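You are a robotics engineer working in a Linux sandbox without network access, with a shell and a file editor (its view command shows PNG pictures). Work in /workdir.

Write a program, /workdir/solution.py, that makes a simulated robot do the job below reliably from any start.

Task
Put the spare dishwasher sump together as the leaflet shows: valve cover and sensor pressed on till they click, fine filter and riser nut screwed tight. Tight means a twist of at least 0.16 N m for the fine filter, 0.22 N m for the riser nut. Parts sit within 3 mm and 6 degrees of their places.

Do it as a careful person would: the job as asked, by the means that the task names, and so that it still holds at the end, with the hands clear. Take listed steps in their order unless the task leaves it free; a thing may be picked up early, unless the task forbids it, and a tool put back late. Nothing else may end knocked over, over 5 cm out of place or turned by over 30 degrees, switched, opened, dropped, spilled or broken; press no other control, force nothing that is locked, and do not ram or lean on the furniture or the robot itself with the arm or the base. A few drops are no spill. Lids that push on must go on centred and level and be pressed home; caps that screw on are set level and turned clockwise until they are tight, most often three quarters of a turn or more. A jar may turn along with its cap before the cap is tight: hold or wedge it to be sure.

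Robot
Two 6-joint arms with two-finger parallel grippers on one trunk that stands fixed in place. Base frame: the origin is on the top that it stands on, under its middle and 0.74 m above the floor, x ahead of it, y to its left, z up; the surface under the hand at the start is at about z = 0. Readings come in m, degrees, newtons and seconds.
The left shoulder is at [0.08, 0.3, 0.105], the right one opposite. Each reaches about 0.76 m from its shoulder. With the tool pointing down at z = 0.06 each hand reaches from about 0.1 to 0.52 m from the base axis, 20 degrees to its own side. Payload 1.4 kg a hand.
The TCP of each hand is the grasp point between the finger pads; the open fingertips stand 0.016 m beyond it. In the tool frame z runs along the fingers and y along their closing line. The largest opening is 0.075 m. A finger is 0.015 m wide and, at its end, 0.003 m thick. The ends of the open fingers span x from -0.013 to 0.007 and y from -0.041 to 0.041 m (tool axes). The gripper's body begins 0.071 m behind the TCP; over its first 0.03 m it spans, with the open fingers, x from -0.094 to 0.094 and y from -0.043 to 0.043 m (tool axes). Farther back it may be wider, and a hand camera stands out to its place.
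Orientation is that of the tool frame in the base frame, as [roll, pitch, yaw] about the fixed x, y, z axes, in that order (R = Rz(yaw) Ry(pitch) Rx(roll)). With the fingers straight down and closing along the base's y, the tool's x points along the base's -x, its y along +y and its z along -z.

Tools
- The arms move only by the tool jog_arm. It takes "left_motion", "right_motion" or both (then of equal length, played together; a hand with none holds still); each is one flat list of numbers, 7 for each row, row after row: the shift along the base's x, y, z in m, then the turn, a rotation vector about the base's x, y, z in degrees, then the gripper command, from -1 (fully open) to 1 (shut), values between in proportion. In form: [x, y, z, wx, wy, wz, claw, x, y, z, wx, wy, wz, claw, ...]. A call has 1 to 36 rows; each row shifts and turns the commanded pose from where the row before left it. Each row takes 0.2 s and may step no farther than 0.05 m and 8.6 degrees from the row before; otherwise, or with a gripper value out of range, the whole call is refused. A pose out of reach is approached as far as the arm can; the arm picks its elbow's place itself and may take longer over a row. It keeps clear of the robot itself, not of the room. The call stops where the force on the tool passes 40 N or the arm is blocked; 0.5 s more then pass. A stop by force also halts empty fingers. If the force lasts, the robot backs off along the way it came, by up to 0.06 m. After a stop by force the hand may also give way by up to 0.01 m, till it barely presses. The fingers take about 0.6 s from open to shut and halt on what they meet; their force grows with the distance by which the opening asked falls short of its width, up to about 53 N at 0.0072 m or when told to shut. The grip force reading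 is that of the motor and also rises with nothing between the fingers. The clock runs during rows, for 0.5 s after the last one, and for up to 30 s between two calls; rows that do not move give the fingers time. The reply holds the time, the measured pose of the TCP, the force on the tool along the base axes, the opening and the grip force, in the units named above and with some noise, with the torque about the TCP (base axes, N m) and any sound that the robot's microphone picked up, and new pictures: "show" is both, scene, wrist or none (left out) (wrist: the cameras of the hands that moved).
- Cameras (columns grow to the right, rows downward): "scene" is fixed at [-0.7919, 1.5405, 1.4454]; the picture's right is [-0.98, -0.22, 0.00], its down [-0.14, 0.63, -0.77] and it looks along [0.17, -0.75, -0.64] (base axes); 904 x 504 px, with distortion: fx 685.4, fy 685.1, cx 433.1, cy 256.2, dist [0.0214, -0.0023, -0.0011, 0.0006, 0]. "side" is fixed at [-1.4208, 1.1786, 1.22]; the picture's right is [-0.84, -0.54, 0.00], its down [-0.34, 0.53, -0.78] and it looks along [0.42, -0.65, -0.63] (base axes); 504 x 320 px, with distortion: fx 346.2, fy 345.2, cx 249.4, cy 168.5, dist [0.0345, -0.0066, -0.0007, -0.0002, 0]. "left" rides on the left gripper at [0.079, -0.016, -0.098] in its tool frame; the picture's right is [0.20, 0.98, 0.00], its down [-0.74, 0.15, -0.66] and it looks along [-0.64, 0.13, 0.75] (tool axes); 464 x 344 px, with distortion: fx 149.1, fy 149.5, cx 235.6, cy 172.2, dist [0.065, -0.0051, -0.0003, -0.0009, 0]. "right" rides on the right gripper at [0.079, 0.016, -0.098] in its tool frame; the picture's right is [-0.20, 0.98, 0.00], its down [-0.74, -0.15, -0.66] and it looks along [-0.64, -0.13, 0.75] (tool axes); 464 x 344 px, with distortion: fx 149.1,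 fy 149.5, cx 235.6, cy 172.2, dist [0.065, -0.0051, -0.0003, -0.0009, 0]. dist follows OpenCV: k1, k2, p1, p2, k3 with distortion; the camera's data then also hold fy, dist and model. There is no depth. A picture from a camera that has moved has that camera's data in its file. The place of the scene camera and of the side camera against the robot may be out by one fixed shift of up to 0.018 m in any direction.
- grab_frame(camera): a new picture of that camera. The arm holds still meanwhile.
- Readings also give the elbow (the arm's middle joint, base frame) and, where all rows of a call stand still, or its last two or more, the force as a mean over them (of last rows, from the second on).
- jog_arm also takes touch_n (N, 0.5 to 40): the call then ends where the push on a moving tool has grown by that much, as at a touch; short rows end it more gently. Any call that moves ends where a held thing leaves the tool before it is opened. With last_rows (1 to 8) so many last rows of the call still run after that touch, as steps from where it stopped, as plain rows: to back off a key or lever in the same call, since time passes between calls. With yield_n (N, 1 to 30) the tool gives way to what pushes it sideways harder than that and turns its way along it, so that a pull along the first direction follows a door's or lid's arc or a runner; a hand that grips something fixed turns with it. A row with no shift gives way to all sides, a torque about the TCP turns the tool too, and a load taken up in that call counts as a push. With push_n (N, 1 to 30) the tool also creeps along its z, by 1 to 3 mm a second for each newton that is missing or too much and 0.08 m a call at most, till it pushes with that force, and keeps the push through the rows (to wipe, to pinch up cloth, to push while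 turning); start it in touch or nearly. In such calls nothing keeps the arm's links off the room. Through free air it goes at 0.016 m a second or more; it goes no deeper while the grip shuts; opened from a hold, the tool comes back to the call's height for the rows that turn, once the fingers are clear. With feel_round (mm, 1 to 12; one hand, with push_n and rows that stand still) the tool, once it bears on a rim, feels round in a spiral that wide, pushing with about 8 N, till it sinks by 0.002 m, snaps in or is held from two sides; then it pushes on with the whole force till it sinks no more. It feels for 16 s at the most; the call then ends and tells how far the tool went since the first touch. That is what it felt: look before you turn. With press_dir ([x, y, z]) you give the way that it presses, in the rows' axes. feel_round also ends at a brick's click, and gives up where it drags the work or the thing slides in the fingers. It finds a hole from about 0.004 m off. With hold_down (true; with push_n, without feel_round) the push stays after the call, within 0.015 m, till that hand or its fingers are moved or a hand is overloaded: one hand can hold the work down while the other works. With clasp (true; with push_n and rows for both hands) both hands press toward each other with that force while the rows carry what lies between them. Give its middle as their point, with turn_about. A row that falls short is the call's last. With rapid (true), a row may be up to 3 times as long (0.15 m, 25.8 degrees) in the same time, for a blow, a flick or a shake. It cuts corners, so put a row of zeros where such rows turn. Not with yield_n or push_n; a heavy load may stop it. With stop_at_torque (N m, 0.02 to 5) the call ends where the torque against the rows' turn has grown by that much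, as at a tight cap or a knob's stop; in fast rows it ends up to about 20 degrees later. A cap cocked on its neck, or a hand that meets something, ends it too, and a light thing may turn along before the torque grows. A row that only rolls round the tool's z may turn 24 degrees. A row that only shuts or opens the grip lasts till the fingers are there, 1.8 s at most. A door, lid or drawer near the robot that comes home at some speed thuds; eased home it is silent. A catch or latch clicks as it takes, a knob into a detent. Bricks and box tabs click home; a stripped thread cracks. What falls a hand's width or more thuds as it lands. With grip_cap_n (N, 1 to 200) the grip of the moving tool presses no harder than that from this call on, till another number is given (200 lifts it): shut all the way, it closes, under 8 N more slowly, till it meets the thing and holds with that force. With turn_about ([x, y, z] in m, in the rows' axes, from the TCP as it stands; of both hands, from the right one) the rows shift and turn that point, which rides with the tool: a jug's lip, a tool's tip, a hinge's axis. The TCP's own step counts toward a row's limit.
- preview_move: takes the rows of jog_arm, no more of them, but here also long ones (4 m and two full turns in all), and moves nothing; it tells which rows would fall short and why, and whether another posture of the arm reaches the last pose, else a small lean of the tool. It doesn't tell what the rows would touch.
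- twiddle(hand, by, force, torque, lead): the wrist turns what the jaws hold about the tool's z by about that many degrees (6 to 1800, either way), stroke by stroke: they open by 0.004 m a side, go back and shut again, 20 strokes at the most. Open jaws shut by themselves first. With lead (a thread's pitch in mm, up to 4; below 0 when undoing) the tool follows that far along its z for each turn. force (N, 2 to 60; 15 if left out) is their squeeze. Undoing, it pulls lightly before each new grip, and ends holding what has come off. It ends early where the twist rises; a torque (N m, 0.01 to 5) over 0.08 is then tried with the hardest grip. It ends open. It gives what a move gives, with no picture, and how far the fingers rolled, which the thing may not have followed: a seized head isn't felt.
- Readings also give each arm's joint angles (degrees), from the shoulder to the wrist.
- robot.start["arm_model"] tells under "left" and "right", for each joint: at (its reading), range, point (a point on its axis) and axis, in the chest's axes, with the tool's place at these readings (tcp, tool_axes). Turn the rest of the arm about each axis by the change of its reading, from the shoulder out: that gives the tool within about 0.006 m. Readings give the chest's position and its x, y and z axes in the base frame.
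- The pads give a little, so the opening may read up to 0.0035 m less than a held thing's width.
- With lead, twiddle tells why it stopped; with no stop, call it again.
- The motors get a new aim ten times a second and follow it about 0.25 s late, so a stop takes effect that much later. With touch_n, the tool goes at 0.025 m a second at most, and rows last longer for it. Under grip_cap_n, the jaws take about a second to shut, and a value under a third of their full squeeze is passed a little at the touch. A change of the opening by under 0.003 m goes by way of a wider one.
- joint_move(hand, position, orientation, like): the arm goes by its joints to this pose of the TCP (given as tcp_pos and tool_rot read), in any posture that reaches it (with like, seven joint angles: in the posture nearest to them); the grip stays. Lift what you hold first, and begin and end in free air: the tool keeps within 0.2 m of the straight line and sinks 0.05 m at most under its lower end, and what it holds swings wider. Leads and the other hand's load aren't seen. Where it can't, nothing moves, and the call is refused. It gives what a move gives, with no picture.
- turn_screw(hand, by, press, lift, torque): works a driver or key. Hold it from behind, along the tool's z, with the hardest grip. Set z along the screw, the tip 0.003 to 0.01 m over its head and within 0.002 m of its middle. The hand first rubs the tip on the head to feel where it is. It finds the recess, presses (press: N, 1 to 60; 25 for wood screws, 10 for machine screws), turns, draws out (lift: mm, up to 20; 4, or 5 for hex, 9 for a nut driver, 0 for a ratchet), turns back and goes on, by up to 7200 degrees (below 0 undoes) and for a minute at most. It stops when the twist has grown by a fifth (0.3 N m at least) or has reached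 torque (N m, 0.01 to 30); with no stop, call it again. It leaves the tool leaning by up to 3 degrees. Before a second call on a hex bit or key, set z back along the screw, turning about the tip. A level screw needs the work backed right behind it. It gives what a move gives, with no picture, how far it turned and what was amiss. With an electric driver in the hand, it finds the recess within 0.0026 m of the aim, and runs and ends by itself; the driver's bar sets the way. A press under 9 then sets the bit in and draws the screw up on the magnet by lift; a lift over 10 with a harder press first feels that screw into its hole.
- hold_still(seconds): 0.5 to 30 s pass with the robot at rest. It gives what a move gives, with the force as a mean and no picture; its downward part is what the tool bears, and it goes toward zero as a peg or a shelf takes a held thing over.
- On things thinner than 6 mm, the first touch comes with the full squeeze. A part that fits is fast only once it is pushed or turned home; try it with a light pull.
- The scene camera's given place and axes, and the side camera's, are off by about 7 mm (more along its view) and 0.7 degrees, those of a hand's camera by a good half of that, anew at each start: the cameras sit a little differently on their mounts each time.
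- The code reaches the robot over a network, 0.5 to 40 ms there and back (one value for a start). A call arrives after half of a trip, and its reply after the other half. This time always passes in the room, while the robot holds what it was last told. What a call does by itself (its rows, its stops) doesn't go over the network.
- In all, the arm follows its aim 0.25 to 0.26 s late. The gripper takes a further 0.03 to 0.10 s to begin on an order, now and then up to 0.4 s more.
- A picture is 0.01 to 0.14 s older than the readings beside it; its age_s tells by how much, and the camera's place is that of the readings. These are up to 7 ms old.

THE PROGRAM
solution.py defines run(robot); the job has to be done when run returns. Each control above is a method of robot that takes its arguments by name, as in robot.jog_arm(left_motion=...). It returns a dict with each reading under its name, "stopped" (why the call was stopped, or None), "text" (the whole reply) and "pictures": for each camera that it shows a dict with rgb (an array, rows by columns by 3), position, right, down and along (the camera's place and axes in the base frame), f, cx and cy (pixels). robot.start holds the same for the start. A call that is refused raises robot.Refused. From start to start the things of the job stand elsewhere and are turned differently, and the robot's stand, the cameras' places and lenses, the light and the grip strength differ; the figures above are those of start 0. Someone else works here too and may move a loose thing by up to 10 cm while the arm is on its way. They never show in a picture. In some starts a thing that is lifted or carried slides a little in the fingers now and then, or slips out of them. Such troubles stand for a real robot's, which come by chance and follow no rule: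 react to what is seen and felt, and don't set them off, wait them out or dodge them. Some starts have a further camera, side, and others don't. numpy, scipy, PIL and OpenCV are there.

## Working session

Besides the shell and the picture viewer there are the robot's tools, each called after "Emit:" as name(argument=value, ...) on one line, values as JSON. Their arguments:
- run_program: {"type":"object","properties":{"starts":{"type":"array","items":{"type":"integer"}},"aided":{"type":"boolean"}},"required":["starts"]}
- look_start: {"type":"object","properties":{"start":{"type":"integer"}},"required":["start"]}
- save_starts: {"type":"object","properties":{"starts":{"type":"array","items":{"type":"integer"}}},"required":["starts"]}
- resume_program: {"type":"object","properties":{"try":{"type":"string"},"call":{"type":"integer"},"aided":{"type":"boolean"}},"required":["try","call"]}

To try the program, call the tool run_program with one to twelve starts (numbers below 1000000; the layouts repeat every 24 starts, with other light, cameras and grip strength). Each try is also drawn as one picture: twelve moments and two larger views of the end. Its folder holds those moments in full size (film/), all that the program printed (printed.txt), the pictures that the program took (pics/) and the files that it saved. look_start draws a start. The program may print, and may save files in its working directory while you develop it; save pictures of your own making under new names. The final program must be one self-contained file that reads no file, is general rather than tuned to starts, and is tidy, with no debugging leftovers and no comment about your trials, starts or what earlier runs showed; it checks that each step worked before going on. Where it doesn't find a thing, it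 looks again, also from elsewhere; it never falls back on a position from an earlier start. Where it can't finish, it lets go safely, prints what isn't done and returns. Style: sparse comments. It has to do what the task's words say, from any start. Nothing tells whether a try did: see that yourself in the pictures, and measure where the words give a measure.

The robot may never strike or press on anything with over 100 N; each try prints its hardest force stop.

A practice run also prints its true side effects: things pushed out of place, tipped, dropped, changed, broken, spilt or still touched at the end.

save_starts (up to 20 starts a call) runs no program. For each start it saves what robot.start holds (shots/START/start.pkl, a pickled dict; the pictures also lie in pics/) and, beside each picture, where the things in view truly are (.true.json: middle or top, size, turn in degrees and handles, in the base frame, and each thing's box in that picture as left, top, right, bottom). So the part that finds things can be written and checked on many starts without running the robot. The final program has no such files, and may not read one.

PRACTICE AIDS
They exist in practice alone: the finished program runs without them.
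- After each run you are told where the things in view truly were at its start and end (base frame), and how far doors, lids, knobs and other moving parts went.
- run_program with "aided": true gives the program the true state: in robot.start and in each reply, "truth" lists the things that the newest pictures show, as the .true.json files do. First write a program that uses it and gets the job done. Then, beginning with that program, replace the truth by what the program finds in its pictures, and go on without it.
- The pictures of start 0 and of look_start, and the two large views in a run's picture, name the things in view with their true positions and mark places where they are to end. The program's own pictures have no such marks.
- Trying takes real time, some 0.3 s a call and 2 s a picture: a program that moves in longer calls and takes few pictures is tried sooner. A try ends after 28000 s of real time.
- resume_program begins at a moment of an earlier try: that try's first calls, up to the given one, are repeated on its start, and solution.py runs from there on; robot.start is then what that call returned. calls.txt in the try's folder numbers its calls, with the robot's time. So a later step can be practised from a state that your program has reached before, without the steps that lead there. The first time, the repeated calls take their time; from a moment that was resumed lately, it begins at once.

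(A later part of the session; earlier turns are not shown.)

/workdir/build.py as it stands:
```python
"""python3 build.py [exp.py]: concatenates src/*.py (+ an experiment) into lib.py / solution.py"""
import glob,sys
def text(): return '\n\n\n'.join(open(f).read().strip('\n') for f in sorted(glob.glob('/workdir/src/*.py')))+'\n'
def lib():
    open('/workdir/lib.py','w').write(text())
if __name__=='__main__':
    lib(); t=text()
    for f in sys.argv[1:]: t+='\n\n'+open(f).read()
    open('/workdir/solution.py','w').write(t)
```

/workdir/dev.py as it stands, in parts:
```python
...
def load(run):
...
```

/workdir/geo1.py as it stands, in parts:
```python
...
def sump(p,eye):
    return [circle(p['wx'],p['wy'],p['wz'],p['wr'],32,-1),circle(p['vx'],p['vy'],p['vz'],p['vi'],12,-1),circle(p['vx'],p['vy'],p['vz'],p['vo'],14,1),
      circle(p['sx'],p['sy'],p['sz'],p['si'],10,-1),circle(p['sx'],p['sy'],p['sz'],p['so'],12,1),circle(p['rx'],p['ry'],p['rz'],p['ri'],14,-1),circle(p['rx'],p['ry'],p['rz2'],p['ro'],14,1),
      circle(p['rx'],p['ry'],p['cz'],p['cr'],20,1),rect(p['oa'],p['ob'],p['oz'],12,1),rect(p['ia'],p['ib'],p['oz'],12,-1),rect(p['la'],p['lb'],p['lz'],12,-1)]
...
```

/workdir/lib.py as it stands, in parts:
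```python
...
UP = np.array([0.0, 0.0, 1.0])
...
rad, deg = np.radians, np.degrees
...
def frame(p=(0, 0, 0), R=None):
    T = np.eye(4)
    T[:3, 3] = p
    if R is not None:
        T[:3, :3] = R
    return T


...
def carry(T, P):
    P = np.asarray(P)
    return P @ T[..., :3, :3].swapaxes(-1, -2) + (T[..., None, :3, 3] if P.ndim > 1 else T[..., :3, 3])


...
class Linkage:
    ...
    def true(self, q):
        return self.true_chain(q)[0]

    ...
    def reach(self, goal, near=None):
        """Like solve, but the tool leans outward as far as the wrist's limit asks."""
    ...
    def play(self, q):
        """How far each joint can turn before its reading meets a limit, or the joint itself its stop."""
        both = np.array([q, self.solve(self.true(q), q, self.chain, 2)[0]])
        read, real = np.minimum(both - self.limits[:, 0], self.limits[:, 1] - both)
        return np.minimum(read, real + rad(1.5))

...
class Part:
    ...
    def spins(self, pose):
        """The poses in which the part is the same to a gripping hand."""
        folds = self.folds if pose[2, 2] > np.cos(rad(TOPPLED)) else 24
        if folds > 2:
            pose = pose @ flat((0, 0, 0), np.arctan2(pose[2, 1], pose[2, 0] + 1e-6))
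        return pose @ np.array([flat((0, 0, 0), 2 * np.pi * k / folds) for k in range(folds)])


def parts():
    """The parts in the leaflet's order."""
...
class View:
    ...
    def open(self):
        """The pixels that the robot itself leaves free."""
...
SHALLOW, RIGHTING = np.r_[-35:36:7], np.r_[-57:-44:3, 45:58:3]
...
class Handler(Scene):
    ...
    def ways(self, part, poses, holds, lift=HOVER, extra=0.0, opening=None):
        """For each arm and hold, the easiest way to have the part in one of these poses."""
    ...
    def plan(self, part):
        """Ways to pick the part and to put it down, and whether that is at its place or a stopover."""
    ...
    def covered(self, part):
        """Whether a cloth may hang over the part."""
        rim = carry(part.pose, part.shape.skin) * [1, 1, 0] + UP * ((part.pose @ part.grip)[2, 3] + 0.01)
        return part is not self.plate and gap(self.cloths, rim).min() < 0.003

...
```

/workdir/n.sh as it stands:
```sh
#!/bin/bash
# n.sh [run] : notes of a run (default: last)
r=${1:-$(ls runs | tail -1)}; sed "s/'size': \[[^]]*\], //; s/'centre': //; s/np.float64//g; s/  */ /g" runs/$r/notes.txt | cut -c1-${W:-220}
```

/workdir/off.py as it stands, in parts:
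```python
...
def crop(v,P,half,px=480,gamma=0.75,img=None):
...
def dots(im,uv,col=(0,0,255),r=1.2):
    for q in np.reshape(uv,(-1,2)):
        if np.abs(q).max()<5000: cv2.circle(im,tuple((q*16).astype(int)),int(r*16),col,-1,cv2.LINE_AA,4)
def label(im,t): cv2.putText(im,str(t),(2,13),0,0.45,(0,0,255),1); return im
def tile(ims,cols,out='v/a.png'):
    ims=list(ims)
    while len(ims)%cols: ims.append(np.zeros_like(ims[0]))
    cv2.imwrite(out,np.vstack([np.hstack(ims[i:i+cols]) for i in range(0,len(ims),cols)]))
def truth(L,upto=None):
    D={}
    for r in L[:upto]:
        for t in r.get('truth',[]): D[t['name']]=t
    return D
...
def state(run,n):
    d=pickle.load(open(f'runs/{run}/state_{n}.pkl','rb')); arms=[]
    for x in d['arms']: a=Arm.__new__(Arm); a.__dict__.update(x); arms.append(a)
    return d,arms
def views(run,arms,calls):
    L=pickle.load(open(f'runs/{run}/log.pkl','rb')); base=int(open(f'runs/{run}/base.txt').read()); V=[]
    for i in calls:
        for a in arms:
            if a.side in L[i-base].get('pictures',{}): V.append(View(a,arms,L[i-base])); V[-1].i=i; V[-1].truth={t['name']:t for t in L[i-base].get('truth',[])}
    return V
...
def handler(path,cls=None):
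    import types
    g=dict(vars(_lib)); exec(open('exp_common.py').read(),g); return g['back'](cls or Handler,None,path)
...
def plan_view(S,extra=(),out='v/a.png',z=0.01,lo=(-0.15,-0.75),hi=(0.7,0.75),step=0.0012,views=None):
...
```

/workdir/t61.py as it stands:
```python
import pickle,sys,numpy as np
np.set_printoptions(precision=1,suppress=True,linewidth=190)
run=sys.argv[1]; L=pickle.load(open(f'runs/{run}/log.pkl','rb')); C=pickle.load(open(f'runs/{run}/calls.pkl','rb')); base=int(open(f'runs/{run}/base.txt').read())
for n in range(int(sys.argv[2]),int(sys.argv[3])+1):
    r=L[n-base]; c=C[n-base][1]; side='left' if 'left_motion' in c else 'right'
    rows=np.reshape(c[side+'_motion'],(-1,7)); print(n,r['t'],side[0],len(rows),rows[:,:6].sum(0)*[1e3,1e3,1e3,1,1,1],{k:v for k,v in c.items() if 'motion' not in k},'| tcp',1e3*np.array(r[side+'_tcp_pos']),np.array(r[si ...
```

```bash
cd /workdir && python3 t61.py 040_start202 128 150 | cut -c1-220; cat > t100.py <<'E'
from off import *
run='040_start202'
L=pickle.load(open(f'runs/{run}/log.pkl','rb'))
last=None
for i,r in enumerate(L[:500]):
    for t in r.get('truth',[]):
        if 'cover' in t['name'] or 'towel' in t['name']:
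            k=(t['name'],tuple(np.round(t['centre'],3)))
            if k not in globals().setdefault('seen',set()):
                seen.add(k); print(i,k,{a:b for a,b in t.items() if a not in ('name','centre','box','boxes')})
E
python3 t100.py | cut -c1-250
```

```text
128 224.3 r 1 [0. 0. 0. 0. 0. 0.] {'show': 'wrist'} | tcp [262.3 -42.1 100.1] [-177.7   -1.7  -85.9] F [ 0.1 -0.4  0.3] w 5.4/5.3 0.1  
129 229.8 r 13 [  67.9 -338.   -44.4   -1.3    1.7  -17.4] {} | tcp [ 331.2 -381.1   59.1] [-178.9   -3.  -103.2] F [ 0.  -0.2  0. ] w 40.5/40.5 0.0  
130 230.5 r 1 [0. 0. 0. 0. 0. 0.] {'show': 'wrist'} | tcp [ 331.2 -380.9   59.2] [-178.9   -3.  -103.2] F [-0.8  0.2  0.2] w 40.5/40.5 0.1  
131 232.2 r 5 [ 3.8 33.1 23.5 -0.   0.3  5. ] {} | tcp [ 335.2 -346.    83.2] [-179.6   -3.   -98.1] F [0.  0.7 1.7] w 40.5/40.5 0.0  
132 232.9 r 1 [0. 0. 0. 0. 0. 0.] {'show': 'wrist'} | tcp [ 335.2 -345.7   83.4] [-179.7   -3.   -98.1] F [-0.1 -1.3  0. ] w 40.5/40.5 0.1  
133 236.3 r 14 [-12.8 -53.2  43.4  -0.8  -3.9 -80. ] {} | tcp [ 321.7 -398.2  123.9] [-177.    -0.9 -178.1] F [-1.8 -0.3  0.2] w 40.5/40.5 0.0  
134 237.1 r 1 [0. 0. 0. 0. 0. 0.] {'show': 'wrist'} | tcp [ 321.8 -398.5  123.9] [-177.    -0.9 -178.1] F [-1.6  1.  -0.6] w 40.5/40.5 0.1  
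135 242.4 r 23 [  -2.4    1.    -0.2   15.   -12.6 -118.6] {} | tcp [ 318.2 -398.9  123.4] [179.6   3.4  61.8] F [ 1.7 -0.6  1. ] w 40.5/40.5 0.0  
136 243.1 r 1 [0. 0. 0. 0. 0. 0.] {'show': 'wrist'} | tcp [ 318.3 -398.5  123.4] [179.6   3.4  61.8] F [ 1.6 -0.9  1.2] w 40.5/40.5 0.0  
137 252.0 r 30 [ 10.9  19.1 -67.7   2.2   9.9 194.7] {} | tcp [ 330.3 -379.4   58.2] [-178.6   -3.1 -103.3] F [-0.6  0.   0.5] w 40.5/40.5 0.0  
138 252.7 r 1 [0. 0. 0. 0. 0. 0.] {'show': 'wrist'} | tcp [ 330.2 -379.5   58.3] [-178.6   -3.1 -103.3] F [ 0.3 -1.   0.8] w 40.5/40.5 0.2  
139 253.7 r 2 [ -1.    0.1 -20.7   0.1   0.7   0.1] {} | tcp [ 329.3 -378.4   38.5] [-179.4   -3.  -103.2] F [0.4 0.3 0.6] w 40.5/40.5 0.0  
140 254.4 r 1 [-0.1 -1.  -0.9 -0.2 -0.   0. ] {} | tcp [ 329.9 -379.4   37.4] [-179.4   -3.  -103.2] F [0.6 0.9 0.1] w 40.5/40.5 0.1  
141 255.5 r 2 [ -0.6   0.1 -13.9  -0.2  -0.    0. ] {'touch_n': 7} | tcp [ 330.3 -378.5   22.4] [-179.3   -3.  -103.1] F [ 1.5 -0.8  0.3] w 40.5/40.5 0.0  
142 257.2 r 6 [ -6.2 -18.5   1.1  -0.2   0.3  -0.1] {} | tcp [ 322.8 -396.5   21.9] [-179.8   -3.6 -103.2] F [ 2.  -0.2  0. ] w 40.5/40.5 0.0  
143 258.0 r 1 [ 1.3 -0.5  1.6  0.3 -0.3  0. ] {} | tcp [ 322.6 -397.7   22.9] [-179.9   -3.3 -103.3] F [-0.5  1.1 -1.8] w 40.5/40.5 0.1  
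144 258.7 r 1 [ 1.5  0.7  0.6 -0.  -0.3  0.1] {} | tcp [ 323.9 -397.8   23.4] [-179.7   -3.2 -102.8] F [ 0.9  0.7 -0.1] w 40.5/40.5 0.0  
145 259.4 r 1 [ 0.2  0.8  0.1 -0.1 -0.1 -0.4] {} | tcp [ 324.3 -397.    24.5] [-179.4   -3.3 -103.4] F [-0.6 -0.6 -0.5] w 40.5/40.5 0.1  
146 261.4 r 2 [0. 0. 0. 0. 0. 0.] {'grip_cap_n': 40} | tcp [ 324.7 -397.2   24.8] [-179.4   -3.2 -103.3] F [-0.5 -0.4  0.4] w 0.0/0.0 17.5  
147 262.5 r 2 [0. 0. 0. 0. 0. 0.] {} | tcp [ 324.7 -397.1   24.8] [-179.4   -3.2 -103.3] F [ 0.2 -0.1  0.4] w 9.9/9.0 0.1  
148 267.9 r 22 [ -7.4 456.4 120.9  19.9 -11.2 -11. ] {} | tcp [317.6  58.  143.2] [-175.4   16.9 -118.1] F [-0.6 -0.8 -0.6] w 9.9/9.0 0.1  
149 268.6 r 1 [0. 0. 0. 0. 0. 0.] {'show': 'wrist'} | tcp [317.7  58.1 142.9] [-175.2   16.9 -118. ] F [-0.6  0.8 -0.9] w 9.9/9.0 0.0  
150 272.9 r 19 [ -27.5  -44.1   -1.1    2.1   20.7 -118. ] {} | tcp [290.3  15.7 142.4] [178.6   3.  122.1] F [ 0.4  1.2 -0.7] w 9.9/9.0 0.0  
0 ('valve cover', (np.float64(0.323), np.float64(-0.396), np.float64(0.008))) {'size': [0.03, 0.03, 0.016], 'yaw': 175.0, 'tilt': 0, 'foot_top_z': [0.0, 0.017]}
0 ('red tea towel', (np.float64(0.35), np.float64(-0.465), np.float64(0.021))) {'corners': [[0.238, -0.522, 0.001], [0.454, -0.502, 0.001], [0.489, -0.411, 0.003], [0.224, -0.469, 0.001]], 'top_z': 0.06, 'own_corners': [[0.224, -0.469, 0.001], [0.315
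139 ('red tea towel', (np.float64(0.351), np.float64(-0.463), np.float64(0.021))) {'corners': [[0.238, -0.522, 0.001], [0.454, -0.503, 0.001], [0.49, -0.412, 0.003], [0.223, -0.469, 0.001]], 'top_z': 0.058, 'own_corners': [[0.223, -0.469, 0.001], [0.
141 ('red tea towel', (np.float64(0.351), np.float64(-0.463), np.float64(0.02))) {'corners': [[0.238, -0.522, 0.001], [0.456, -0.501, 0.014], [0.49, -0.412, 0.001], [0.223, -0.47, 0.001]], 'top_z': 0.056, 'own_corners': [[0.223, -0.47, 0.001], [0.315
142 ('valve cover', (np.float64(0.314), np.float64(-0.407), np.float64(0.008))) {'size': [0.03, 0.03, 0.016], 'yaw': 165.0, 'tilt': 0, 'foot_top_z': [0.0, 0.017]}
142 ('red tea towel', (np.float64(0.351), np.float64(-0.465), np.float64(0.02))) {'corners': [[0.238, -0.522, 0.001], [0.454, -0.504, 0.001], [0.49, -0.412, 0.001], [0.223, -0.469, 0.001]], 'top_z': 0.058, 'own_corners': [[0.223, -0.469, 0.001], [0.3
143 ('valve cover', (np.float64(0.313), np.float64(-0.407), np.float64(0.008))) {'size': [0.03, 0.03, 0.016], 'yaw': 164.0, 'tilt': 0, 'foot_top_z': [0.0, 0.017]}
143 ('red tea towel', (np.float64(0.351), np.float64(-0.465), np.float64(0.021))) {'corners': [[0.238, -0.522, 0.001], [0.454, -0.504, 0.001], [0.49, -0.412, 0.001], [0.223, -0.469, 0.001]], 'top_z': 0.058, 'own_corners': [[0.223, -0.469, 0.001], [0.
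145 ('red tea towel', (np.float64(0.351), np.float64(-0.466), np.float64(0.021))) {'corners': [[0.238, -0.522, 0.001], [0.455, -0.504, 0.001], [0.49, -0.412, 0.001], [0.223, -0.469, 0.001]], 'top_z': 0.059, 'own_corners': [[0.223, -0.469, 0.001], [0.
146 ('valve cover', (np.float64(0.317), np.float64(-0.416), np.float64(0.008))) {'size': [0.03, 0.03, 0.016], 'yaw': 168.0, 'tilt': 0, 'foot_top_z': [0.0, 0.017]}
230 ('adjuster cover', (np.float64(0.227), np.float64(-0.279), np.float64(-0.39))) {'size': [0.056, 0.106, 0.016], 'yaw': -90.0, 'tilt': 0, 'foot_top_z': [-0.398, -0.382]}
231 ('valve cover', (np.float64(0.316), np.float64(-0.417), np.float64(0.008))) {'size': [0.03, 0.03, 0.016], 'yaw': 167.0, 'tilt': 0, 'foot_top_z': [0.0, 0.017]}
233 ('red tea towel', (np.float64(0.352), np.float64(-0.465), np.float64(0.02))) {'corners': [[0.238, -0.522, 0.001], [0.454, -0.504, 0.001], [0.49, -0.412, 0.001], [0.223, -0.47, 0.001]], 'top_z': 0.061, 'own_corners': [[0.223, -0.47, 0.001], [0.315
234 ('valve cover', (np.float64(0.319), np.float64(-0.43), np.float64(0.008))) {'size': [0.03, 0.03, 0.016], 'yaw': -166.0, 'tilt': 0, 'foot_top_z': [0.0, 0.017]}
234 ('red tea towel', (np.float64(0.352), np.float64(-0.466), np.float64(0.02))) {'corners': [[0.238, -0.522, 0.001], [0.454, -0.504, 0.001], [0.49, -0.412, 0.001], [0.223, -0.47, 0.001]], 'top_z': 0.061, 'own_corners': [[0.223, -0.47, 0.001], [0.315
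235 ('valve cover', (np.float64(0.319), np.float64(-0.429), np.float64(0.008))) {'size': [0.03, 0.03, 0.016], 'yaw': -166.0, 'tilt': 0, 'foot_top_z': [0.0, 0.017]}
236 ('valve cover', (np.float64(0.318), np.float64(-0.428), np.float64(0.008))) {'size': [0.03, 0.03, 0.016], 'yaw': -165.0, 'tilt': 0, 'foot_top_z': [0.0, 0.017]}
318 ('red tea towel', (np.float64(0.352), np.float64(-0.464), np.float64(0.019))) {'corners': [[0.238, -0.522, 0.001], [0.456, -0.501, 0.014], [0.49, -0.412, 0.001], [0.223, -0.47, 0.001]], 'top_z': 0.054, 'own_corners': [[0.223, -0.47, 0.001], [0.31
319 ('valve cover', (np.float64(0.317), np.float64(-0.428), np.float64(0.008))) {'size': [0.03, 0.03, 0.016], 'yaw': -167.0, 'tilt': 0, 'foot_top_z': [0.0, 0.017]}
319 ('red tea towel', (np.float64(0.351), np.float64(-0.464), np.float64(0.018))) {'corners': [[0.238, -0.522, 0.001], [0.452, -0.504, 0.001], [0.49, -0.412, 0.001], [0.222, -0.47, 0.001]], 'top_z': 0.056, 'own_corners': [[0.222, -0.47, 0.001], [0.31
320 ('valve cover', (np.float64(0.298), np.float64(-0.445), np.float64(0.008))) {'size': [0.03, 0.03, 0.016], 'yaw': -179.0, 'tilt': 0, 'foot_top_z': [0.0, 0.017]}
320 ('red tea towel', (np.float64(0.345), np.float64(-0.48), np.float64(0.017))) {'corners': [[0.234, -0.529, 0.028], [0.499, -0.427, 0.015], [0.487, -0.41, 0.001], [0.222, -0.472, 0.001]], 'top_z': 0.055, 'own_corners': [[0.222, -0.472, 0.001], [0.3
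321 ('valve cover', (np.float64(0.295), np.float64(-0.446), np.float64(0.008))) {'size': [0.03, 0.03, 0.016], 'yaw': -179.0, 'tilt': 0, 'foot_top_z': [0.0, 0.017]}
322 ('valve cover', (np.float64(0.286), np.float64(-0.446), np.float64(0.008))) {'size': [0.03, 0.03, 0.016], 'yaw': -173.0, 'tilt': 0, 'foot_top_z': [0.0, 0.017]}
322 ('red tea towel', (np.float64(0.341), np.float64(-0.477), np.float64(0.017))) {'corners': [[0.234, -0.53, 0.028], [0.453, -0.493, 0.008], [0.488, -0.412, 0.001], [0.222, -0.472, 0.001]], 'top_z': 0.058, 'own_corners': [[0.222, -0.472, 0.001], [0.
323 ('red tea towel', (np.float64(0.342), np.float64(-0.477), np.float64(0.017))) {'corners': [[0.233, -0.53, 0.028], [0.497, -0.424, 0.001], [0.479, -0.404, 0.005], [0.222, -0.472, 0.001]], 'top_z': 0.056, 'own_corners': [[0.222, -0.472, 0.001], [0.
328 ('red tea towel', (np.float64(0.342), np.float64(-0.477), np.float64(0.018))) {'corners': [[0.234, -0.53, 0.028], [0.497, -0.424, 0.001], [0.479, -0.404, 0.004], [0.222, -0.472, 0.001]], 'top_z': 0.055, 'own_corners': [[0.222, -0.472, 0.001], [0.
483 ('valve cover', (np.float64(0.285), np.float64(-0.447), np.float64(0.008))) {'size': [0.03, 0.03, 0.016], 'yaw': -176.0, 'tilt': 0, 'foot_top_z': [0.0, 0.017]}
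483 ('red tea towel', (np.float64(0.343), np.float64(-0.481), np.float64(0.018))) {'corners': [[0.233, -0.532, 0.028], [0.455, -0.494, 0.002], [0.476, -0.402, 0.004], [0.221, -0.475, 0.001]], 'top_z': 0.054, 'own_corners': [[0.221, -0.475, 0.001], [0
484 ('red tea towel', (np.float64(0.343), np.float64(-0.482), np.float64(0.018))) {'corners': [[0.233, -0.533, 0.028], [0.457, -0.494, 0.002], [0.476, -0.402, 0.004], [0.221, -0.475, 0.001]], 'top_z': 0.055, 'own_corners': [[0.221, -0.475, 0.001], [0
486 ('valve cover', (np.float64(0.288), np.float64(-0.448), np.float64(0.008))) {'size': [0.03, 0.03, 0.016], 'yaw': -175.0, 'tilt': 0, 'foot_top_z': [0.0, 0.017]}
487 ('valve cover', (np.float64(0.288), np.float64(-0.421), np.float64(0.011))) {'size': [0.03, 0.03, 0.016], 'yaw': -175.0, 'tilt': 0, 'foot_top_z': [0.003, 0.019]}
487 ('red tea towel', (np.float64(0.343), np.float64(-0.48), np.float64(0.018))) {'corners': [[0.233, -0.533, 0.029], [0.497, -0.423, 0.001], [0.476, -0.402, 0.004], [0.221, -0.476, 0.001]], 'top_z': 0.055, 'own_corners': [[0.221, -0.476, 0.001], [0.
488 ('valve cover', (np.float64(0.287), np.float64(-0.419), np.float64(0.042))) {'size': [0.03, 0.03, 0.016], 'yaw': -176.0, 'tilt': 0, 'foot_top_z': [0.034, 0.051]}
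489 ('valve cover', (np.float64(0.144), np.float64(-0.06), np.float64(0.043))) {'size': [0.03, 0.03, 0.016], 'yaw': -176.0, 'tilt': 0, 'foot_top_z': [0.035, 0.052]}
491 ('valve cover', (np.float64(0.145), np.float64(-0.062), np.float64(0.019))) {'size': [0.03, 0.03, 0.016], 'yaw': -175.0, 'tilt': 2, 'foot_top_z': [0.01, 0.027]}
492 ('valve cover', (np.float64(0.145), np.float64(-0.061), np.float64(0.009))) {'size': [0.03, 0.03, 0.016], 'yaw': -175.0, 'tilt': 1, 'foot_top_z': [0.0, 0.018]}
493 ('valve cover', (np.float64(0.145), np.float64(-0.06), np.float64(0.009))) {'size': [0.03, 0.03, 0.016], 'yaw': -175.0, 'tilt': 1, 'foot_top_z': [0.0, 0.017]}
494 ('valve cover', (np.float64(0.145), np.float64(-0.06), np.float64(0.008))) {'size': [0.03, 0.03, 0.016], 'yaw': -175.0, 'tilt': 0, 'foot_top_z': [0.0, 0.017]}
```

```bash
cd /workdir && cat > t101.py <<'E'
from off import *
run='040_start202'
d,arms=state(run,136)
V=views(run,arms,[130,132,134,136,138])
S=handler(f'runs/{run}/state_136.pkl',Job)
cov=S.parts[3]
print(cov.pose, cov.middle)
S0=handler(f'runs/{run}/state_128.pkl',Job); print(S0.parts[3].middle)
print(carry(S.sump,[0.0155,0,0.041]), V[0].truth.get('spare sump unit'))
ims=[]
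for v in V:
    im,f=crop(v,cov.middle,0.05,420)
    dots(im,f(carry(cov.pose,cov.shape.skin)),(0,255,0))
    dots(im,f(carry(S0.parts[3].pose,cov.shape.skin)),(255,0,0))
    ims.append(label(im,v.i))
tile(ims,3)
E
python3 t101.py
```

```text
[[-1.   0.   0.   0.3]
 [ 0.   1.  -0.  -0.4]
 [-0.  -0.  -1.   0. ]
 [ 0.   0.   0.   1. ]] [ 0.3 -0.4  0. ]
[ 0.3 -0.4  0. ]
[0.3 0.  0. ] {'name': 'spare sump unit', 'centre': [0.307, 0.01, 0.041], 'size': [0.19, 0.204, 0.081], 'yaw': -91.0, 'tilt': 0, 'foot_top_z': [0.0, 0.081]}
```

View /workdir/v/a.png

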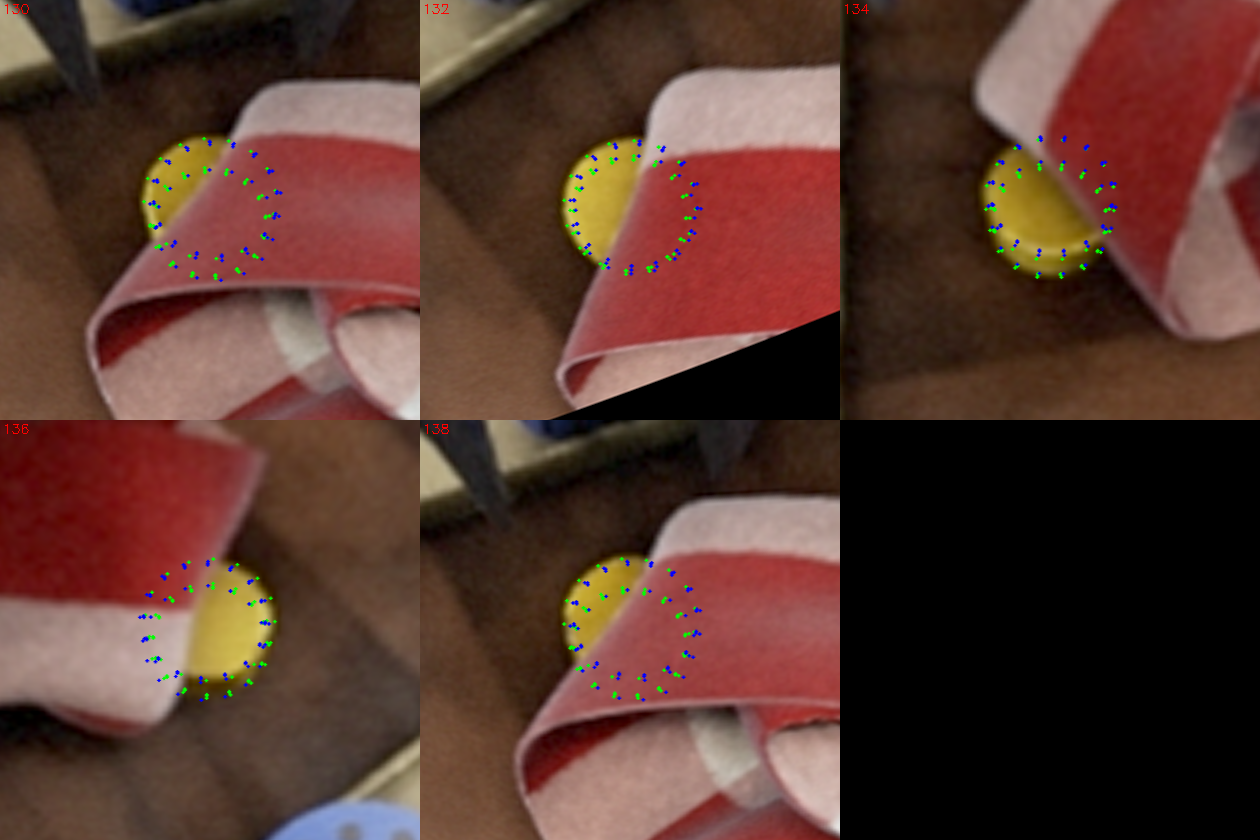

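```bash
cd /workdir && W=150 ./n.sh 040_start203 | grep -B14 -A16 TROUBLE | cut -c1-150; echo ------; W=150 ./n.sh 040_start205 | grep -B10 -A22 TROUBLE | cut -c1-150; echo -----;  W=150 ./n.sh 040_start201 | grep -B6 -A12 TROUBLE | cut -c1-150
```

```text
161 peck [-2.1 -0.3 -0.6 2.6 7.8 5.5] [0.6 0. 3. ]
162 peck [-0.1 -0.4 2.1 2.6 1.6 0.5] [0.6 0.1 0.4]
163 more [-0.2 -0.6 4.8 2.6 1.6 0.5] [0.4 0. 1.1]
166 sump 0.9 [-0.2 -0. 0.3 -1.1 1.9 0.6]
166 place valve cover 0.89 [ 0.2 -0. 1.6 -4.8 -9.8 0. ] {[0.305, 0.179, 0.053], 'tilt': 0} 0.96
166 KEEP
172 press [ 1.1 -1.3 -1.2 -8.7 -15.9 -5. ] [ 0.8 0.9 11.4] snap
174 sump 0.95 [-0.2 -0.2 0.3 -0.1 1.5 0.1]
174 place valve cover 0.91 [ 0.2 0.2 0.3 1.2 -1.3 -0. ] {[0.306, 0.179, 0.051], 'tilt': 0} 0.95
174 KEEP
176 hover sieve plate 0.8 [ 0.2 -0.5 0.1 -0. -0.1 -0.7]
181 down [-0.8 0.3 -3.2 -3.5 5.8 2.4]
186 grip 0.0095 58 [-0.5 -0.4 -0.1 -5.8 4.8 0.8]
188 inhand 0.88 [-0.5 0.1 -0.1 -5.1 -0.2 1.5] 0.0095 (array([1.5, 0.5, 0.2]), 4)
188 TROUBLE sieve plate the left arm does not reach
188 KEEP
191 inhand 0.72 [ 0.1 -0.1 -0.1 -8.6 -3.2 -0.9] 0.0095 (array([0.9, 1.4, 0. ]), 3)
193 setdown [ 0.8 0.4 1.9 3.3 -4.3 -2.7] sieve plate {[0.337, 0.425, 0.033], 'tilt': 4}
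201 find sieve plate (array([335.6, 424.5, 25.7]), (1.0121729625178388))
205 find_sump 0.93 [-0. -0.8 0.2 -0.7 0.9 -3.6]
205 KEEP
207 hover sieve plate 0.73 [ 0.1 -0.2 -0.2 -0.6 -1. -5.9]
209 down [-0.5 -0.5 0.7 0.9 -3.1 -2.9]
210 grip 0.0095 57.9 [ 0.1 -0.4 1.4 0.8 -3.1 -2.9]
212 inhand 0.71 [-0.9 0.6 -0.8 9.8 14.6 8.2] 0.0095 (array([ 1.8, 0.7, -0.2]), 1)
214 inhand 0.76 [ 0.1 0.2 0.1 4.9 2.2 -1.1] 0.0095 (array([ 1.5, 0.8, -0.3]), 3)
214 sump 0.87 [ 0.5 0.4 -0. -0.1 0. 2.2]
220 peck [-0.7 0.2 2.9 7.9 3.5 -3.2] [ 0.7 -0.4 0.2]
223 in [ 1.5 0.8 0.7 1. -2.1 -3.6] [ 0. -0.4 2.6]
224 draw [-1.2 -1.2 0.9 0.6 -3.8 6.9] [0.9 0.4 1.1]
228 sump 0.92 [-0. -0.2 0.6 -0.8 -0.6 -0.3]
------
193 inhand 0.76 [ -0.1 0.3 0.1 5.6 -10.4 3.1] 0.0095 (array([11.7, 0.9, -0. ]), 3)
193 sump 0.79 [ 0.9 -0.1 0.1 0.1 -0.3 -1.1]
200 peck [-0.1 0.5 2.7 2.8 2.5 -1.3] [ 0.4 0.1 -1.3]
201 more [-0.1 -0.3 6.2 2.9 2.5 -1.3] [-0.3 0. -0.2]
206 in [ 1.5 1. 1.1 -5.1 -0.7 1.5] [ 0.7 -1.6 0. ]
207 draw [-0.7 -0.7 0.7 -2.5 -2.9 10.1] [-0.7 2.4 -1. ]
211 sump 0.97 [-0.1 -0.6 1.1 -1. -0. -3.5]
211 place sieve plate 0.83 [ 0.5 -0.1 -0.8 -3.5 12. 3.2] {[0.297, 0.166, 0.072], 'tilt': 0} True
211 KEEP
211 KEEP
211 TROUBLE riser nut no hand can take it from where it lies
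211 KEEP
215 find_sump 0.72 [ 0.1 -0.1 0.9 0.3 -0.5 -0.3]
222 spot riser nut 0 [419. -81. 0.] 0.72 0.98 0.9997
222 find riser nut (array([421.1, -81.9, 9. ]), (0.00010866764427533227))
222 KEEP
224 hover riser nut 0.89 [-0.6 -1.9 -0.1 0.1 -0.4 0. ]
226 down [-1.4 1.3 0.8 -4. -1.5 3.2]
228 grip 0.0364 56.7 [-0.2 0.1 0.8 1.1 -0.3 4. ]
230 inhand 0.91 [ -0.6 -0.1 0.2 13.2 -11.7 -3.8] 0.0364 (array([13.6, 1.9, -0.4]), 1)
232 inhand 0.81 [-0.5 0.2 0.6 -7. 3.7 1.9] 0.0364 (array([14.4, 0.6, 0. ]), 0)
235 setdown [-0.1 -0.2 0.1 -0.4 1.6 3.3] riser nut {[0.133, -0.06, 0.009], 'tilt': 1}
237 KEEP
240 hover riser nut 0.82 [ 1.2 0.4 -0.1 -0.1 -0.2 -0. ]
242 down [ 0.3 0.8 -0.7 0.9 3.1 0.5]
244 grip 0.0367 57 [-0.1 -0.7 1.7 -4.1 -5.5 0.1]
246 inhand 0.6 [ -1.7 -0.4 -0.9 0.7 -55.1 -0.2] 0.0367 (array([12.1, 1.5, -1.3]), 1)
248 inhand 0.66 [ -1.8 1. 2.8 -16.9 -46.1 -1.6] 0.0367 (array([11.3, -0.1, 1.9]), 3)
248 sump 0.79 [-0. 0.1 0.1 1. 0.4 3.2]
250 peck [ 0.2 0.3 2.5 -4.7 1.4 -2.3] [-1.2 0.4 1.7]
251 more [ 0.2 0.3 2.6 -4.7 1.4 -2.3] [2.2 0.6 5.1]
252 peck [ 0.3 -0. 2.4 1. 8.2 -3.2] [ 1.1 -0.7 1. ]
253 more [ 0.2 -0. 2.6 1. 8.2 -3.2] [ 1.2 -0.2 3.7]
-----
188 KEEP
190 hover sieve plate 0.81 [-0.4 0.6 0.3 0. -0.5 2.3]
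193 down [-0.2 -0.5 0.1 1.5 3.5 -4.3]
194 grip 0.0095 60.6 [-0. -0. 0.3 6.4 4.2 -2.5]
196 inhand 0.81 [ 0.2 0.4 -0.1 -9.5 -5.7 -2.1] 0.0095 (array([ 5.3, -1.4, 0.4]), 1)
197 STOP stopped in row 10 (left hand): the held thing left the tool; the commanded pose is now the measured one
197 TROUBLE sieve plate it has slipped out of the fingers
197 KEEP
203 find_sump 0.91 [ 0.1 -0.3 0.3 5.5 0. -0.1]
209 find sieve plate (array([301.1, 472.9, 24.3]), (0.8077261836051182))
209 KEEP
211 hover sieve plate 0.81 [-0.4 0.4 0.6 0. -0.1 2.4]
213 down [ 0.1 -0.1 -0.2 -2.4 2.8 -2.8]
214 grip 0.0092 60 [ 0.5 0.2 0.1 -0.7 -0.7 -2.7]
216 inhand 0.79 [ -0.1 0.6 0.1 -10.6 3.1 1. ] 0.0092 (array([ 5.4, -2.1, 0.2]), 1)
218 inhand 0.8 [ 0.2 0. -0.2 14.8 -4. 0.5] 0.0092 (array([ 4.3, -1.6, -0.2]), 3)
218 sump 0.85 [ 0. -0.2 0.1 -0.6 0.2 3.4]
222 peck [-0.3 -0.1 3.3 -2.5 -4. -1.1] [-0.3 -0.5 -1.2]
227 in [ 1.8 1.2 2. -2.4 -3.2 2.5] [-0.6 -0.7 -1.6]
```

```bash
cd /workdir && cat src/10_linkage.py; cat exp_common.py exp_run.py mk.sh sm.sh
```

```text
class Linkage:
    """An arm's kinematics, and the errors that lie between its readings and its true pose."""

    JOINTS = [0, 1, 3, 4, 5, 6]
    # joint offsets, pose of the foot, sag of three joints, seat of the camera
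    SPREAD = np.repeat([0.006, 0.06, 0.015, 0.015, 0.005, 0.005, 0.005, 0.006], [1, 5, 3, 2, 1, 3, 3, 3])

    def __init__(self, start, side):
        model, chest = start["arm_model"][side], np.array(start["chest position"])
        axes, points, zero, limits = (np.array(model[key], float)[self.JOINTS]
                                      for key in ("axis", "point", "at", "range"))
        self.side, self.sign = side, 1 if side == "left" else -1
        self.axes, self.points = unit(axes), points + chest
        # a stretched arm is hard to steer
        limits[2, 0] = max(limits[2, 0], 39)
        self.zero, self.limits = rad(zero), rad(limits)
        self.tool = frame(model["tcp"] + chest, mended(np.transpose(model["tool_axes"])))
        self.foot = self.points[0] * [1, 1, 0]
        self.screws = np.zeros((6, 4, 4))
        self.screws[:, :3, :3] = skew(self.axes)
        self.screws[:, :3, 3] = cross(self.points, self.axes)
        self.seat = inv(self.reading(start)) @ camera_pose(start["pictures"][side])
        self.errors = np.zeros(len(self.SPREAD))

    def reading(self, reply):
        turn = Rotation.from_euler("xyz", reply[self.side + "_tool_rot"], degrees=True)
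        return frame(reply[self.side + "_tcp_pos"], turn.as_matrix())

    def angles(self, reply):
        near = rad(np.array(reply[self.side + "_joint angles"])[self.JOINTS])
        return self.solve(self.reading(reply), near, self.chain)[0]

    @property
    def mount(self):
        return nudged(self.seat, self.errors[15:])

    def chain(self, q, T=np.eye(4)):
        """The tool's pose as it is read, and a point and the axis of each joint."""
        T = np.broadcast_to(T, q.shape[:-1] + (4, 4))
        points, axes = [], []
        for j, S in enumerate(self.screws):
            points.append(T[..., :3, :3] @ self.points[j] + T[..., :3, 3])
            axes.append(T[..., :3, :3] @ self.axes[j])
            a = (q[..., j] - self.zero[j])[..., None, None]
            T = T @ (np.eye(4) + np.sin(a) * S + (1 - np.cos(a)) * (S @ S))
        return T @ self.tool, np.stack(points, -2), np.stack(axes, -2)

    def weight(self, q):
        """The torque that the arm's weight puts on the shoulder, elbow and wrist."""
        T, points, axes = self.chain(q)
        middles = np.concatenate([(points[..., 1:4, :] + points[..., 2:5, :]) / 2,
                                  points[..., 5:, :] + 0.03 * T[..., None, :3, 2]], -2)
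        pulls = np.outer([-13.7, -9.8, -4.4, -10.8], UP)
        return np.stack([(cross(middles[..., j:, :] - points[..., j + 1, None, :], pulls[j:])
                          * axes[..., j + 1, None, :]).sum((-1, -2)) for j in range(3)], -1)

    def true_chain(self, q):
        bent = q + self.errors[:6]
        bent[..., 1:4] += self.errors[12:15] * self.weight(q)
        return self.chain(bent, frame(self.foot) @ twist(self.errors[6:12]) @ frame(-self.foot))

    def true(self, q):
        return self.true_chain(q)[0]

    def solve(self, goal, near=None, chain=None, rounds=16):
        """The joint readings at which the tool truly has these poses, and whether there are any."""
        if near is None:
            wrist = goal[..., :3, :] @ [-0.044, 0, -0.165, 1] - self.foot
            bearing = np.arctan2(wrist[..., 1], wrist[..., 0])
            near = np.tile(rad([0.0, 20, 80, 70, 90, 0]), bearing.shape + (1,))
            near[..., 0] = bearing * np.sign(self.axes[0, 2])
            near[..., 5] = wrap(hand_yaw(goal) - bearing) * np.sign(self.axes[5, 2])
        q = np.broadcast_to(near, goal.shape[:-2] + (6,)).copy()
        for _ in range(rounds):
            T, points, axes = (chain or self.true_chain)(q)
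            miss = offset(T, goal) * [1, 1, 1, 0.2, 0.2, 0.2]
            if np.abs(miss).max() < 1e-6:
                break
            J = np.concatenate([cross(axes, T[..., None, :3, 3] - points), 0.2 * axes], -1)
            step = np.linalg.solve(J @ J.swapaxes(-1, -2) + 1e-5 * np.eye(6), J @ miss[..., None])[..., 0]
            q += step / np.maximum(1, np.abs(step).max(-1, keepdims=True) / 0.4)
        return q, norm(miss, axis=-1) < 1e-4

    def reach(self, goal, near=None):
        """Like solve, but the tool leans outward as far as the wrist's limit asks."""
        goal = goal.copy()
        for _ in range(8):
            near, found = self.solve(goal, near)
            play = self.play(near)
            excess = np.clip(rad(3) - play[..., 3:4], 0, 0.4)
            if excess.max() < 0.005:
                break
            lean = Rotation.from_rotvec(-0.6 * excess * self.chain(near)[2][..., 3, :])
            goal[..., :3, :3] = lean.as_matrix() @ goal[..., :3, :3]
        return near, found & (play.min(-1) > rad(1.5))

    def play(self, q):
        """How far each joint can turn before its reading meets a limit, or the joint itself its stop."""
        both = np.array([q, self.solve(self.true(q), q, self.chain, 2)[0]])
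        read, real = np.minimum(both - self.limits[:, 0], self.limits[:, 1] - both)
        return np.minimum(read, real + rad(1.5))

    def sensitivity(self, q):
        """How the camera's pose changes with each of the errors."""
        T, points, axes = self.true_chain(q)
        eye, zero, R = carry(T, self.mount[:3, 3]), np.zeros((3, 3)), T[:3, :3]
        joints = np.c_[cross(axes, eye - points), axes].T
        foot = np.block([[np.eye(3), -skew(eye - self.foot)], [zero, np.eye(3)]])
        return np.c_[joints, foot, joints[:, 1:4] * self.weight(q), np.block([[R, zero], [zero, R]])]

    def body(self, q, width, load=None):
        """Balls that cover the links, the hand and what it holds: their middles and radii."""
        T, points, axes = self.true_chain(q)
        shares = np.linspace(0, 1, 5)[:, None]
        links = [points[..., j, None, :] * (1 - shares) + points[..., j + 1, None, :] * shares for j in (1, 2)]
        links.append(points[..., 4:5, :] + 0.02 * self.sign * axes[..., 4:5, :])
        hand = [(x, y, -0.08, 0.022) for x in (-0.08, -0.044, -0.008) for y in (-0.04, 0, 0.04)]
        hand += [(-0.044, 0, z, 0.038) for z in (-0.115, -0.15, -0.19)]
        hand += [(*self.seat[:3, 3] + [0.005, 0, -0.006], 0.03), (0.03, 0, -0.117, 0.018)]
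        for cut, way in product(FINGER, (-1, 1)):
            hand += [(*p, 0.006 * (cut[0] < -0.055)) for p in finger_cut(cut, width, way, 3 + (cut[0] < -0.01))]
        for cut, way in product((FINGER[2:-1] + FINGER[3:]) / 2, (-1, 1)):
            hand += [(*p, 0.002) for p in finger_cut(cut, width, way, 1)]
        hand = np.array(hand if load is None else hand + list(load))
        return np.concatenate(links + [carry(T, hand[:, :3])], -2), np.r_[[0.048] * 11, hand[:, 3]]
import pickle,io,os,traceback,time
np.set_printoptions(precision=1,suppress=True,linewidth=170)
SPY=[None]
def note(*a):
    s=SPY[0]; line=' '.join([str(s.base+len(s.log)-1)]+[('%.4g'%x if isinstance(x,float) else str(x)) for x in a]); s.notes.append(line)
class Spy:
    """records every call and reply"""
    def __init__(s,robot): s._r=robot; s.start=robot.start; s.Refused=robot.Refused; s.log=[robot.start]; s.calls=[None]; s.notes=[]; s.base=0; SPY[0]=s
    def __getattr__(s,name):
        def call(**k):
            r=getattr(s._r,name)(**k); s.log.append(r); s.calls.append((name,k)); [note('STOP',l) for l in r['text'].split('\n') if 'leant' in l]; return r
        return call
    def save(s):
        pickle.dump(s.log,open('log.pkl','wb')); pickle.dump(s.calls,open('calls.pkl','wb')); open('base.txt','w').write(str(s.base)); open('notes.txt','w').write('\n'.join(s.notes)+'\n')
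def keep(S):
    d=dict(S.__dict__); d['views']=[]; d['reply']=None; n=SPY[0].base+len(SPY[0].log)-1
    d['arms']=[a.__dict__ for a in S.arms]; d['parts']=[{k:v for k,v in p.__dict__.items() if k in ('pose','done')} for p in S.parts]; d.pop('plate'); d.pop('seal')
    for k in ('walls','cloths'): d[k]=[h.__dict__ for h in d[k]]
    d['trays']=list(S.trays.values()); d.pop('furniture'); d.pop('aim'); d.pop('setbacks'); d.pop('robot'); d.pop('survey',0); d.pop('install',0)
    pickle.dump(d,open('state_%d.pkl'%n,'wb')); note('KEEP')
def back(cls,robot,path):
    d=pickle.load(open(path,'rb')); S=cls.__new__(cls); S.__dict__.update(d); S.robot=robot; S.setbacks=[]; S.aim=(None,None)
    def make(c,x): o=c.__new__(c); o.__dict__.update(x); return o
    S.arms=[make(Arm,{'stance':np.eye(3),'cast':colour_cast(pickle.load(open(os.path.dirname(path)+'/log.pkl','rb'))[0]['pictures'][x['side']]) if 'cast' not in x else 0,**x}) for x in d['arms']]; S.parts=parts(); S.plate=S.parts[4]; S.seal=S.parts[0]
    for p,x in zip(S.parts,d['parts']): p.__dict__.update(x)
    S.walls,S.cloths=[[make(Heap,x) for x in d[k]] for k in ('walls','cloths')]; S.trays={t:T for (p,t),T in zip(TRAYS,d['trays'])}
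    S.furniture=[drum(45,(0,900))]+[Solid((20,100),(-105,105),(0,8)).at(frame(a.foot*[0,1,0])) for a in S.arms]
    if robot is not None:
        robot.base=int(path.split('_')[-1][:-4]); S.reply=robot.start
        for a in S.arms: a.note(robot.start)
    return S
def sound(S): return S.reply.get('heard')

def tru(S,name):
    for t in S.reply.get('truth',[]):
        if t['name']==name: return {k:t[k] for k in t if k in ('centre','top','tilt','turn','size')}
def extra(S): return [l for l in S.reply['text'].split('\n') if not l.startswith(('left_','right_','t:','chest','truth'))][:6]
def slid(S,arm,part,pose):
    for t in S.reply.get('truth',[]):
        if t['name']==part.name: return (1000*(np.array(t['centre'])-carry(pose,UP*part.shape.height/2))).round(1),t['tilt']
_run,_advance,_recover,_Job=run,Job.advance,Job.recover,Job
def _adv(S,part):
    keep(S); return _advance(S,part)
def _rec(S,part):
    keep(S); return _recover(S,part)
Job.advance,Job.recover=_adv,_rec
RESUME=None
def run(robot):
    global Job
    robot=Spy(robot); t0=time.time()
    try:
        if robot.start['t']>1:
            def miss(f):
                q=[a['q'] for a in pickle.load(open(f,'rb'))['arms']]; return sum(abs(rad(np.array(robot.start[s+'_joint angles'])[Linkage.JOINTS])-x).sum() for s,x in zip(('left','right'),q))
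            S=back(_Job,robot,min(RESUME,key=miss)); S.survey=lambda: None; inst=S.install; S.install=lambda p: p.done or inst(p); Job=lambda r: S
        _run(robot)
    except Exception: print(traceback.format_exc())
    finally: note('END',round(time.time()-t0),round(time.process_time())); robot.save()
#!/bin/bash
# mk.sh [run@call ...] : dev build of the whole program, able to resume from these states
python3 build.py exp_common.py exp_run.py
L=""; for x in "$@"; do f=/workdir/runs/${x%@*}/state_${x#*@}.pkl; [ -f $f ] || echo MISSING $f; L="$L'$f',"; done
sed -i "s#^RESUME=None#RESUME=[$L]#" solution.py
python3 -m py_compile solution.py
#!/bin/bash
# sm.sh [prefix] : events of all runs with this prefix (default: last)
p=${1:-$(ls runs | tail -1 | cut -c1-3)}
for r in runs/${p}_*; do echo "== $r"; grep -a "TROUBLE\|STOP\|END\|find" $r/notes.txt | sed 's/  */ /g; s/np.float64//g; s/array//g' | cut -c1-${W:-170}; done
```

```bash
cd /workdir && cat > t102.py <<'E'
from off import *
np.set_printoptions(precision=4,suppress=True,linewidth=170)
S=handler('runs/040_start205/state_211.pkl',Job); np.set_printoptions(precision=4,suppress=True,linewidth=170)
n=S.parts[5]; print(n.middle,n.tilt)
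S=handler('runs/040_start203/state_174.pkl',Job); np.set_printoptions(precision=2,suppress=True,linewidth=170)
part=S.plate; pick,way,final=S.plan(part); arm=way.arm
goal=inv(S.sump)@way.hand@inv(way.hold)
lookout=S.sump@frame(UP*(part.entry+0.008-goal[2,3]))@goal@way.hold
for d in (0,0.03,0.05,0.07):
    q,f=arm.reach(frame(-d*S.sump[:3,0])@lookout,way.q); print(d,deg(q),f,deg(arm.play(q)))
    c=np.clip(q,*(arm.limits+rad([3,-3])).T); q,f=arm.reach(arm.true(c),way.q); print('   ',deg(q),f,deg(arm.play(q)))
print(deg(arm.errors[:6]), deg(arm.limits).T)
E
python3 t102.py; W=150 ./n.sh 040_start205 | grep "riser nut" | head -5
```

```text
[ 0.4214 -0.0823  0.009 ] 0.00022364632849139466
0 [ 19.74  -4.28 111.72  72.6   92.65 107.85] True [153.26  83.48  62.95  15.4   85.35   9.04]
    [ 19.74  -4.28 111.72  72.6   92.65 107.85] True [153.26  83.48  62.95  15.4   85.35   9.04]
0.03 [ 22.3  -10.42 116.97  73.63  92.67 110.42] True [150.7   77.35  57.83  14.37  85.33   6.27]
    [ 22.3  -10.42 116.97  73.63  92.67 110.42] True [150.7   77.35  57.83  14.37  85.33   6.27]
0.05 [ 24.38 -14.51 120.09  74.71  92.68 112.51] True [148.62  73.27  54.79  13.29  85.32   4.  ]
    [ 24.38 -14.51 120.09  74.71  92.68 112.51] True [148.62  73.27  54.79  13.29  85.32   4.  ]
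0.07 [ 26.87 -18.59 122.91  76.1   92.69 115.  ] False [146.08  69.21  52.07  11.9   85.31   1.28]
    [ 26.87 -18.59 122.91  76.1   92.69 115.  ] False [146.08  69.21  52.07  11.9   85.31   1.28]
[ 0.1   0.45  0.59 -1.83  0.05  1.85] [[-148.  -88.   39.  -88.    2. -118.]
 [ 173.  118.  175.   88.  178.  118.]]
48 spot riser nut 0 [422. -81. 0.] 0.73 0.92 0.9996
211 TROUBLE riser nut no hand can take it from where it lies
222 spot riser nut 0 [419. -81. 0.] 0.72 0.98 0.9997
222 find riser nut (array([421.1, -81.9, 9. ]), (0.00010866764427533227))
224 hover riser nut 0.89 [-0.6 -1.9 -0.1 0.1 -0.4 0. ]
```

```bash
cd /workdir && cat > t102.py <<'E'
from off import *
for st in (211,222):
    S=handler(f'runs/040_start205/state_{st}.pkl',Job); np.set_printoptions(precision=2,suppress=True,linewidth=170)
    part=S.parts[5]; print(part.middle*1000,[1000*p.middle for p in S.parts[6:]], [1000*(a.foot+a.errors[6:9]) for a in S.arms], S.covered(part))
    holds=part.holds(SHALLOW)
    W=S.ways(part,part.spins(part.pose),holds)
    print(np.array([w.cost for w in W]).reshape(2,-1))
    for w in W:
        if w.cost<np.inf: print(w.arm.side,deg(w.q),deg(w.arm.play(w.q)))
    t=time.time(); p=S.plan(part); print(p and (p[0].cost,p[1].cost,p[2]),time.time()-t)
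plan_view(S,views=views('040_start205',S.arms,range(0,49)))
E
python3 t102.py
```

```text
[421.37 -82.31   9.  ] [array([351.26, -28.52,  37.75]), array([ 331.36, -232.89,   24.95])] [array([ 60.35, 299.37,  -4.15]), array([  59.45, -299.37,   -4.48])] False
[[inf inf inf inf inf inf inf inf inf inf inf]
 [inf inf inf inf inf inf inf inf inf inf inf]]
None 0.20225834846496582
[421.06 -81.93   9.  ] [array([351.26, -28.52,  37.75]), array([ 331.36, -232.89,   24.95])] [array([ 60.35, 299.37,  -4.15]), array([  59.45, -299.37,   -4.48])] False
[[ inf  inf  inf  inf  inf  inf  inf  inf  inf  inf  inf]
 [ inf  inf  inf  inf  inf  inf  inf  inf  inf 0.8  0.88]]
right [ 30.73  20.66 105.3   23.45  87.95  -1.  ] [142.27  97.34  66.3   64.55  85.95 117.  ]
right [ 30.6   15.85 114.58  11.94  87.68  -0.9 ] [142.4  102.15  60.34  76.02  85.68 117.1 ]
(np.float64(0.798472449816145), np.float64(1.0248140285372003), False) 0.972315788269043
```

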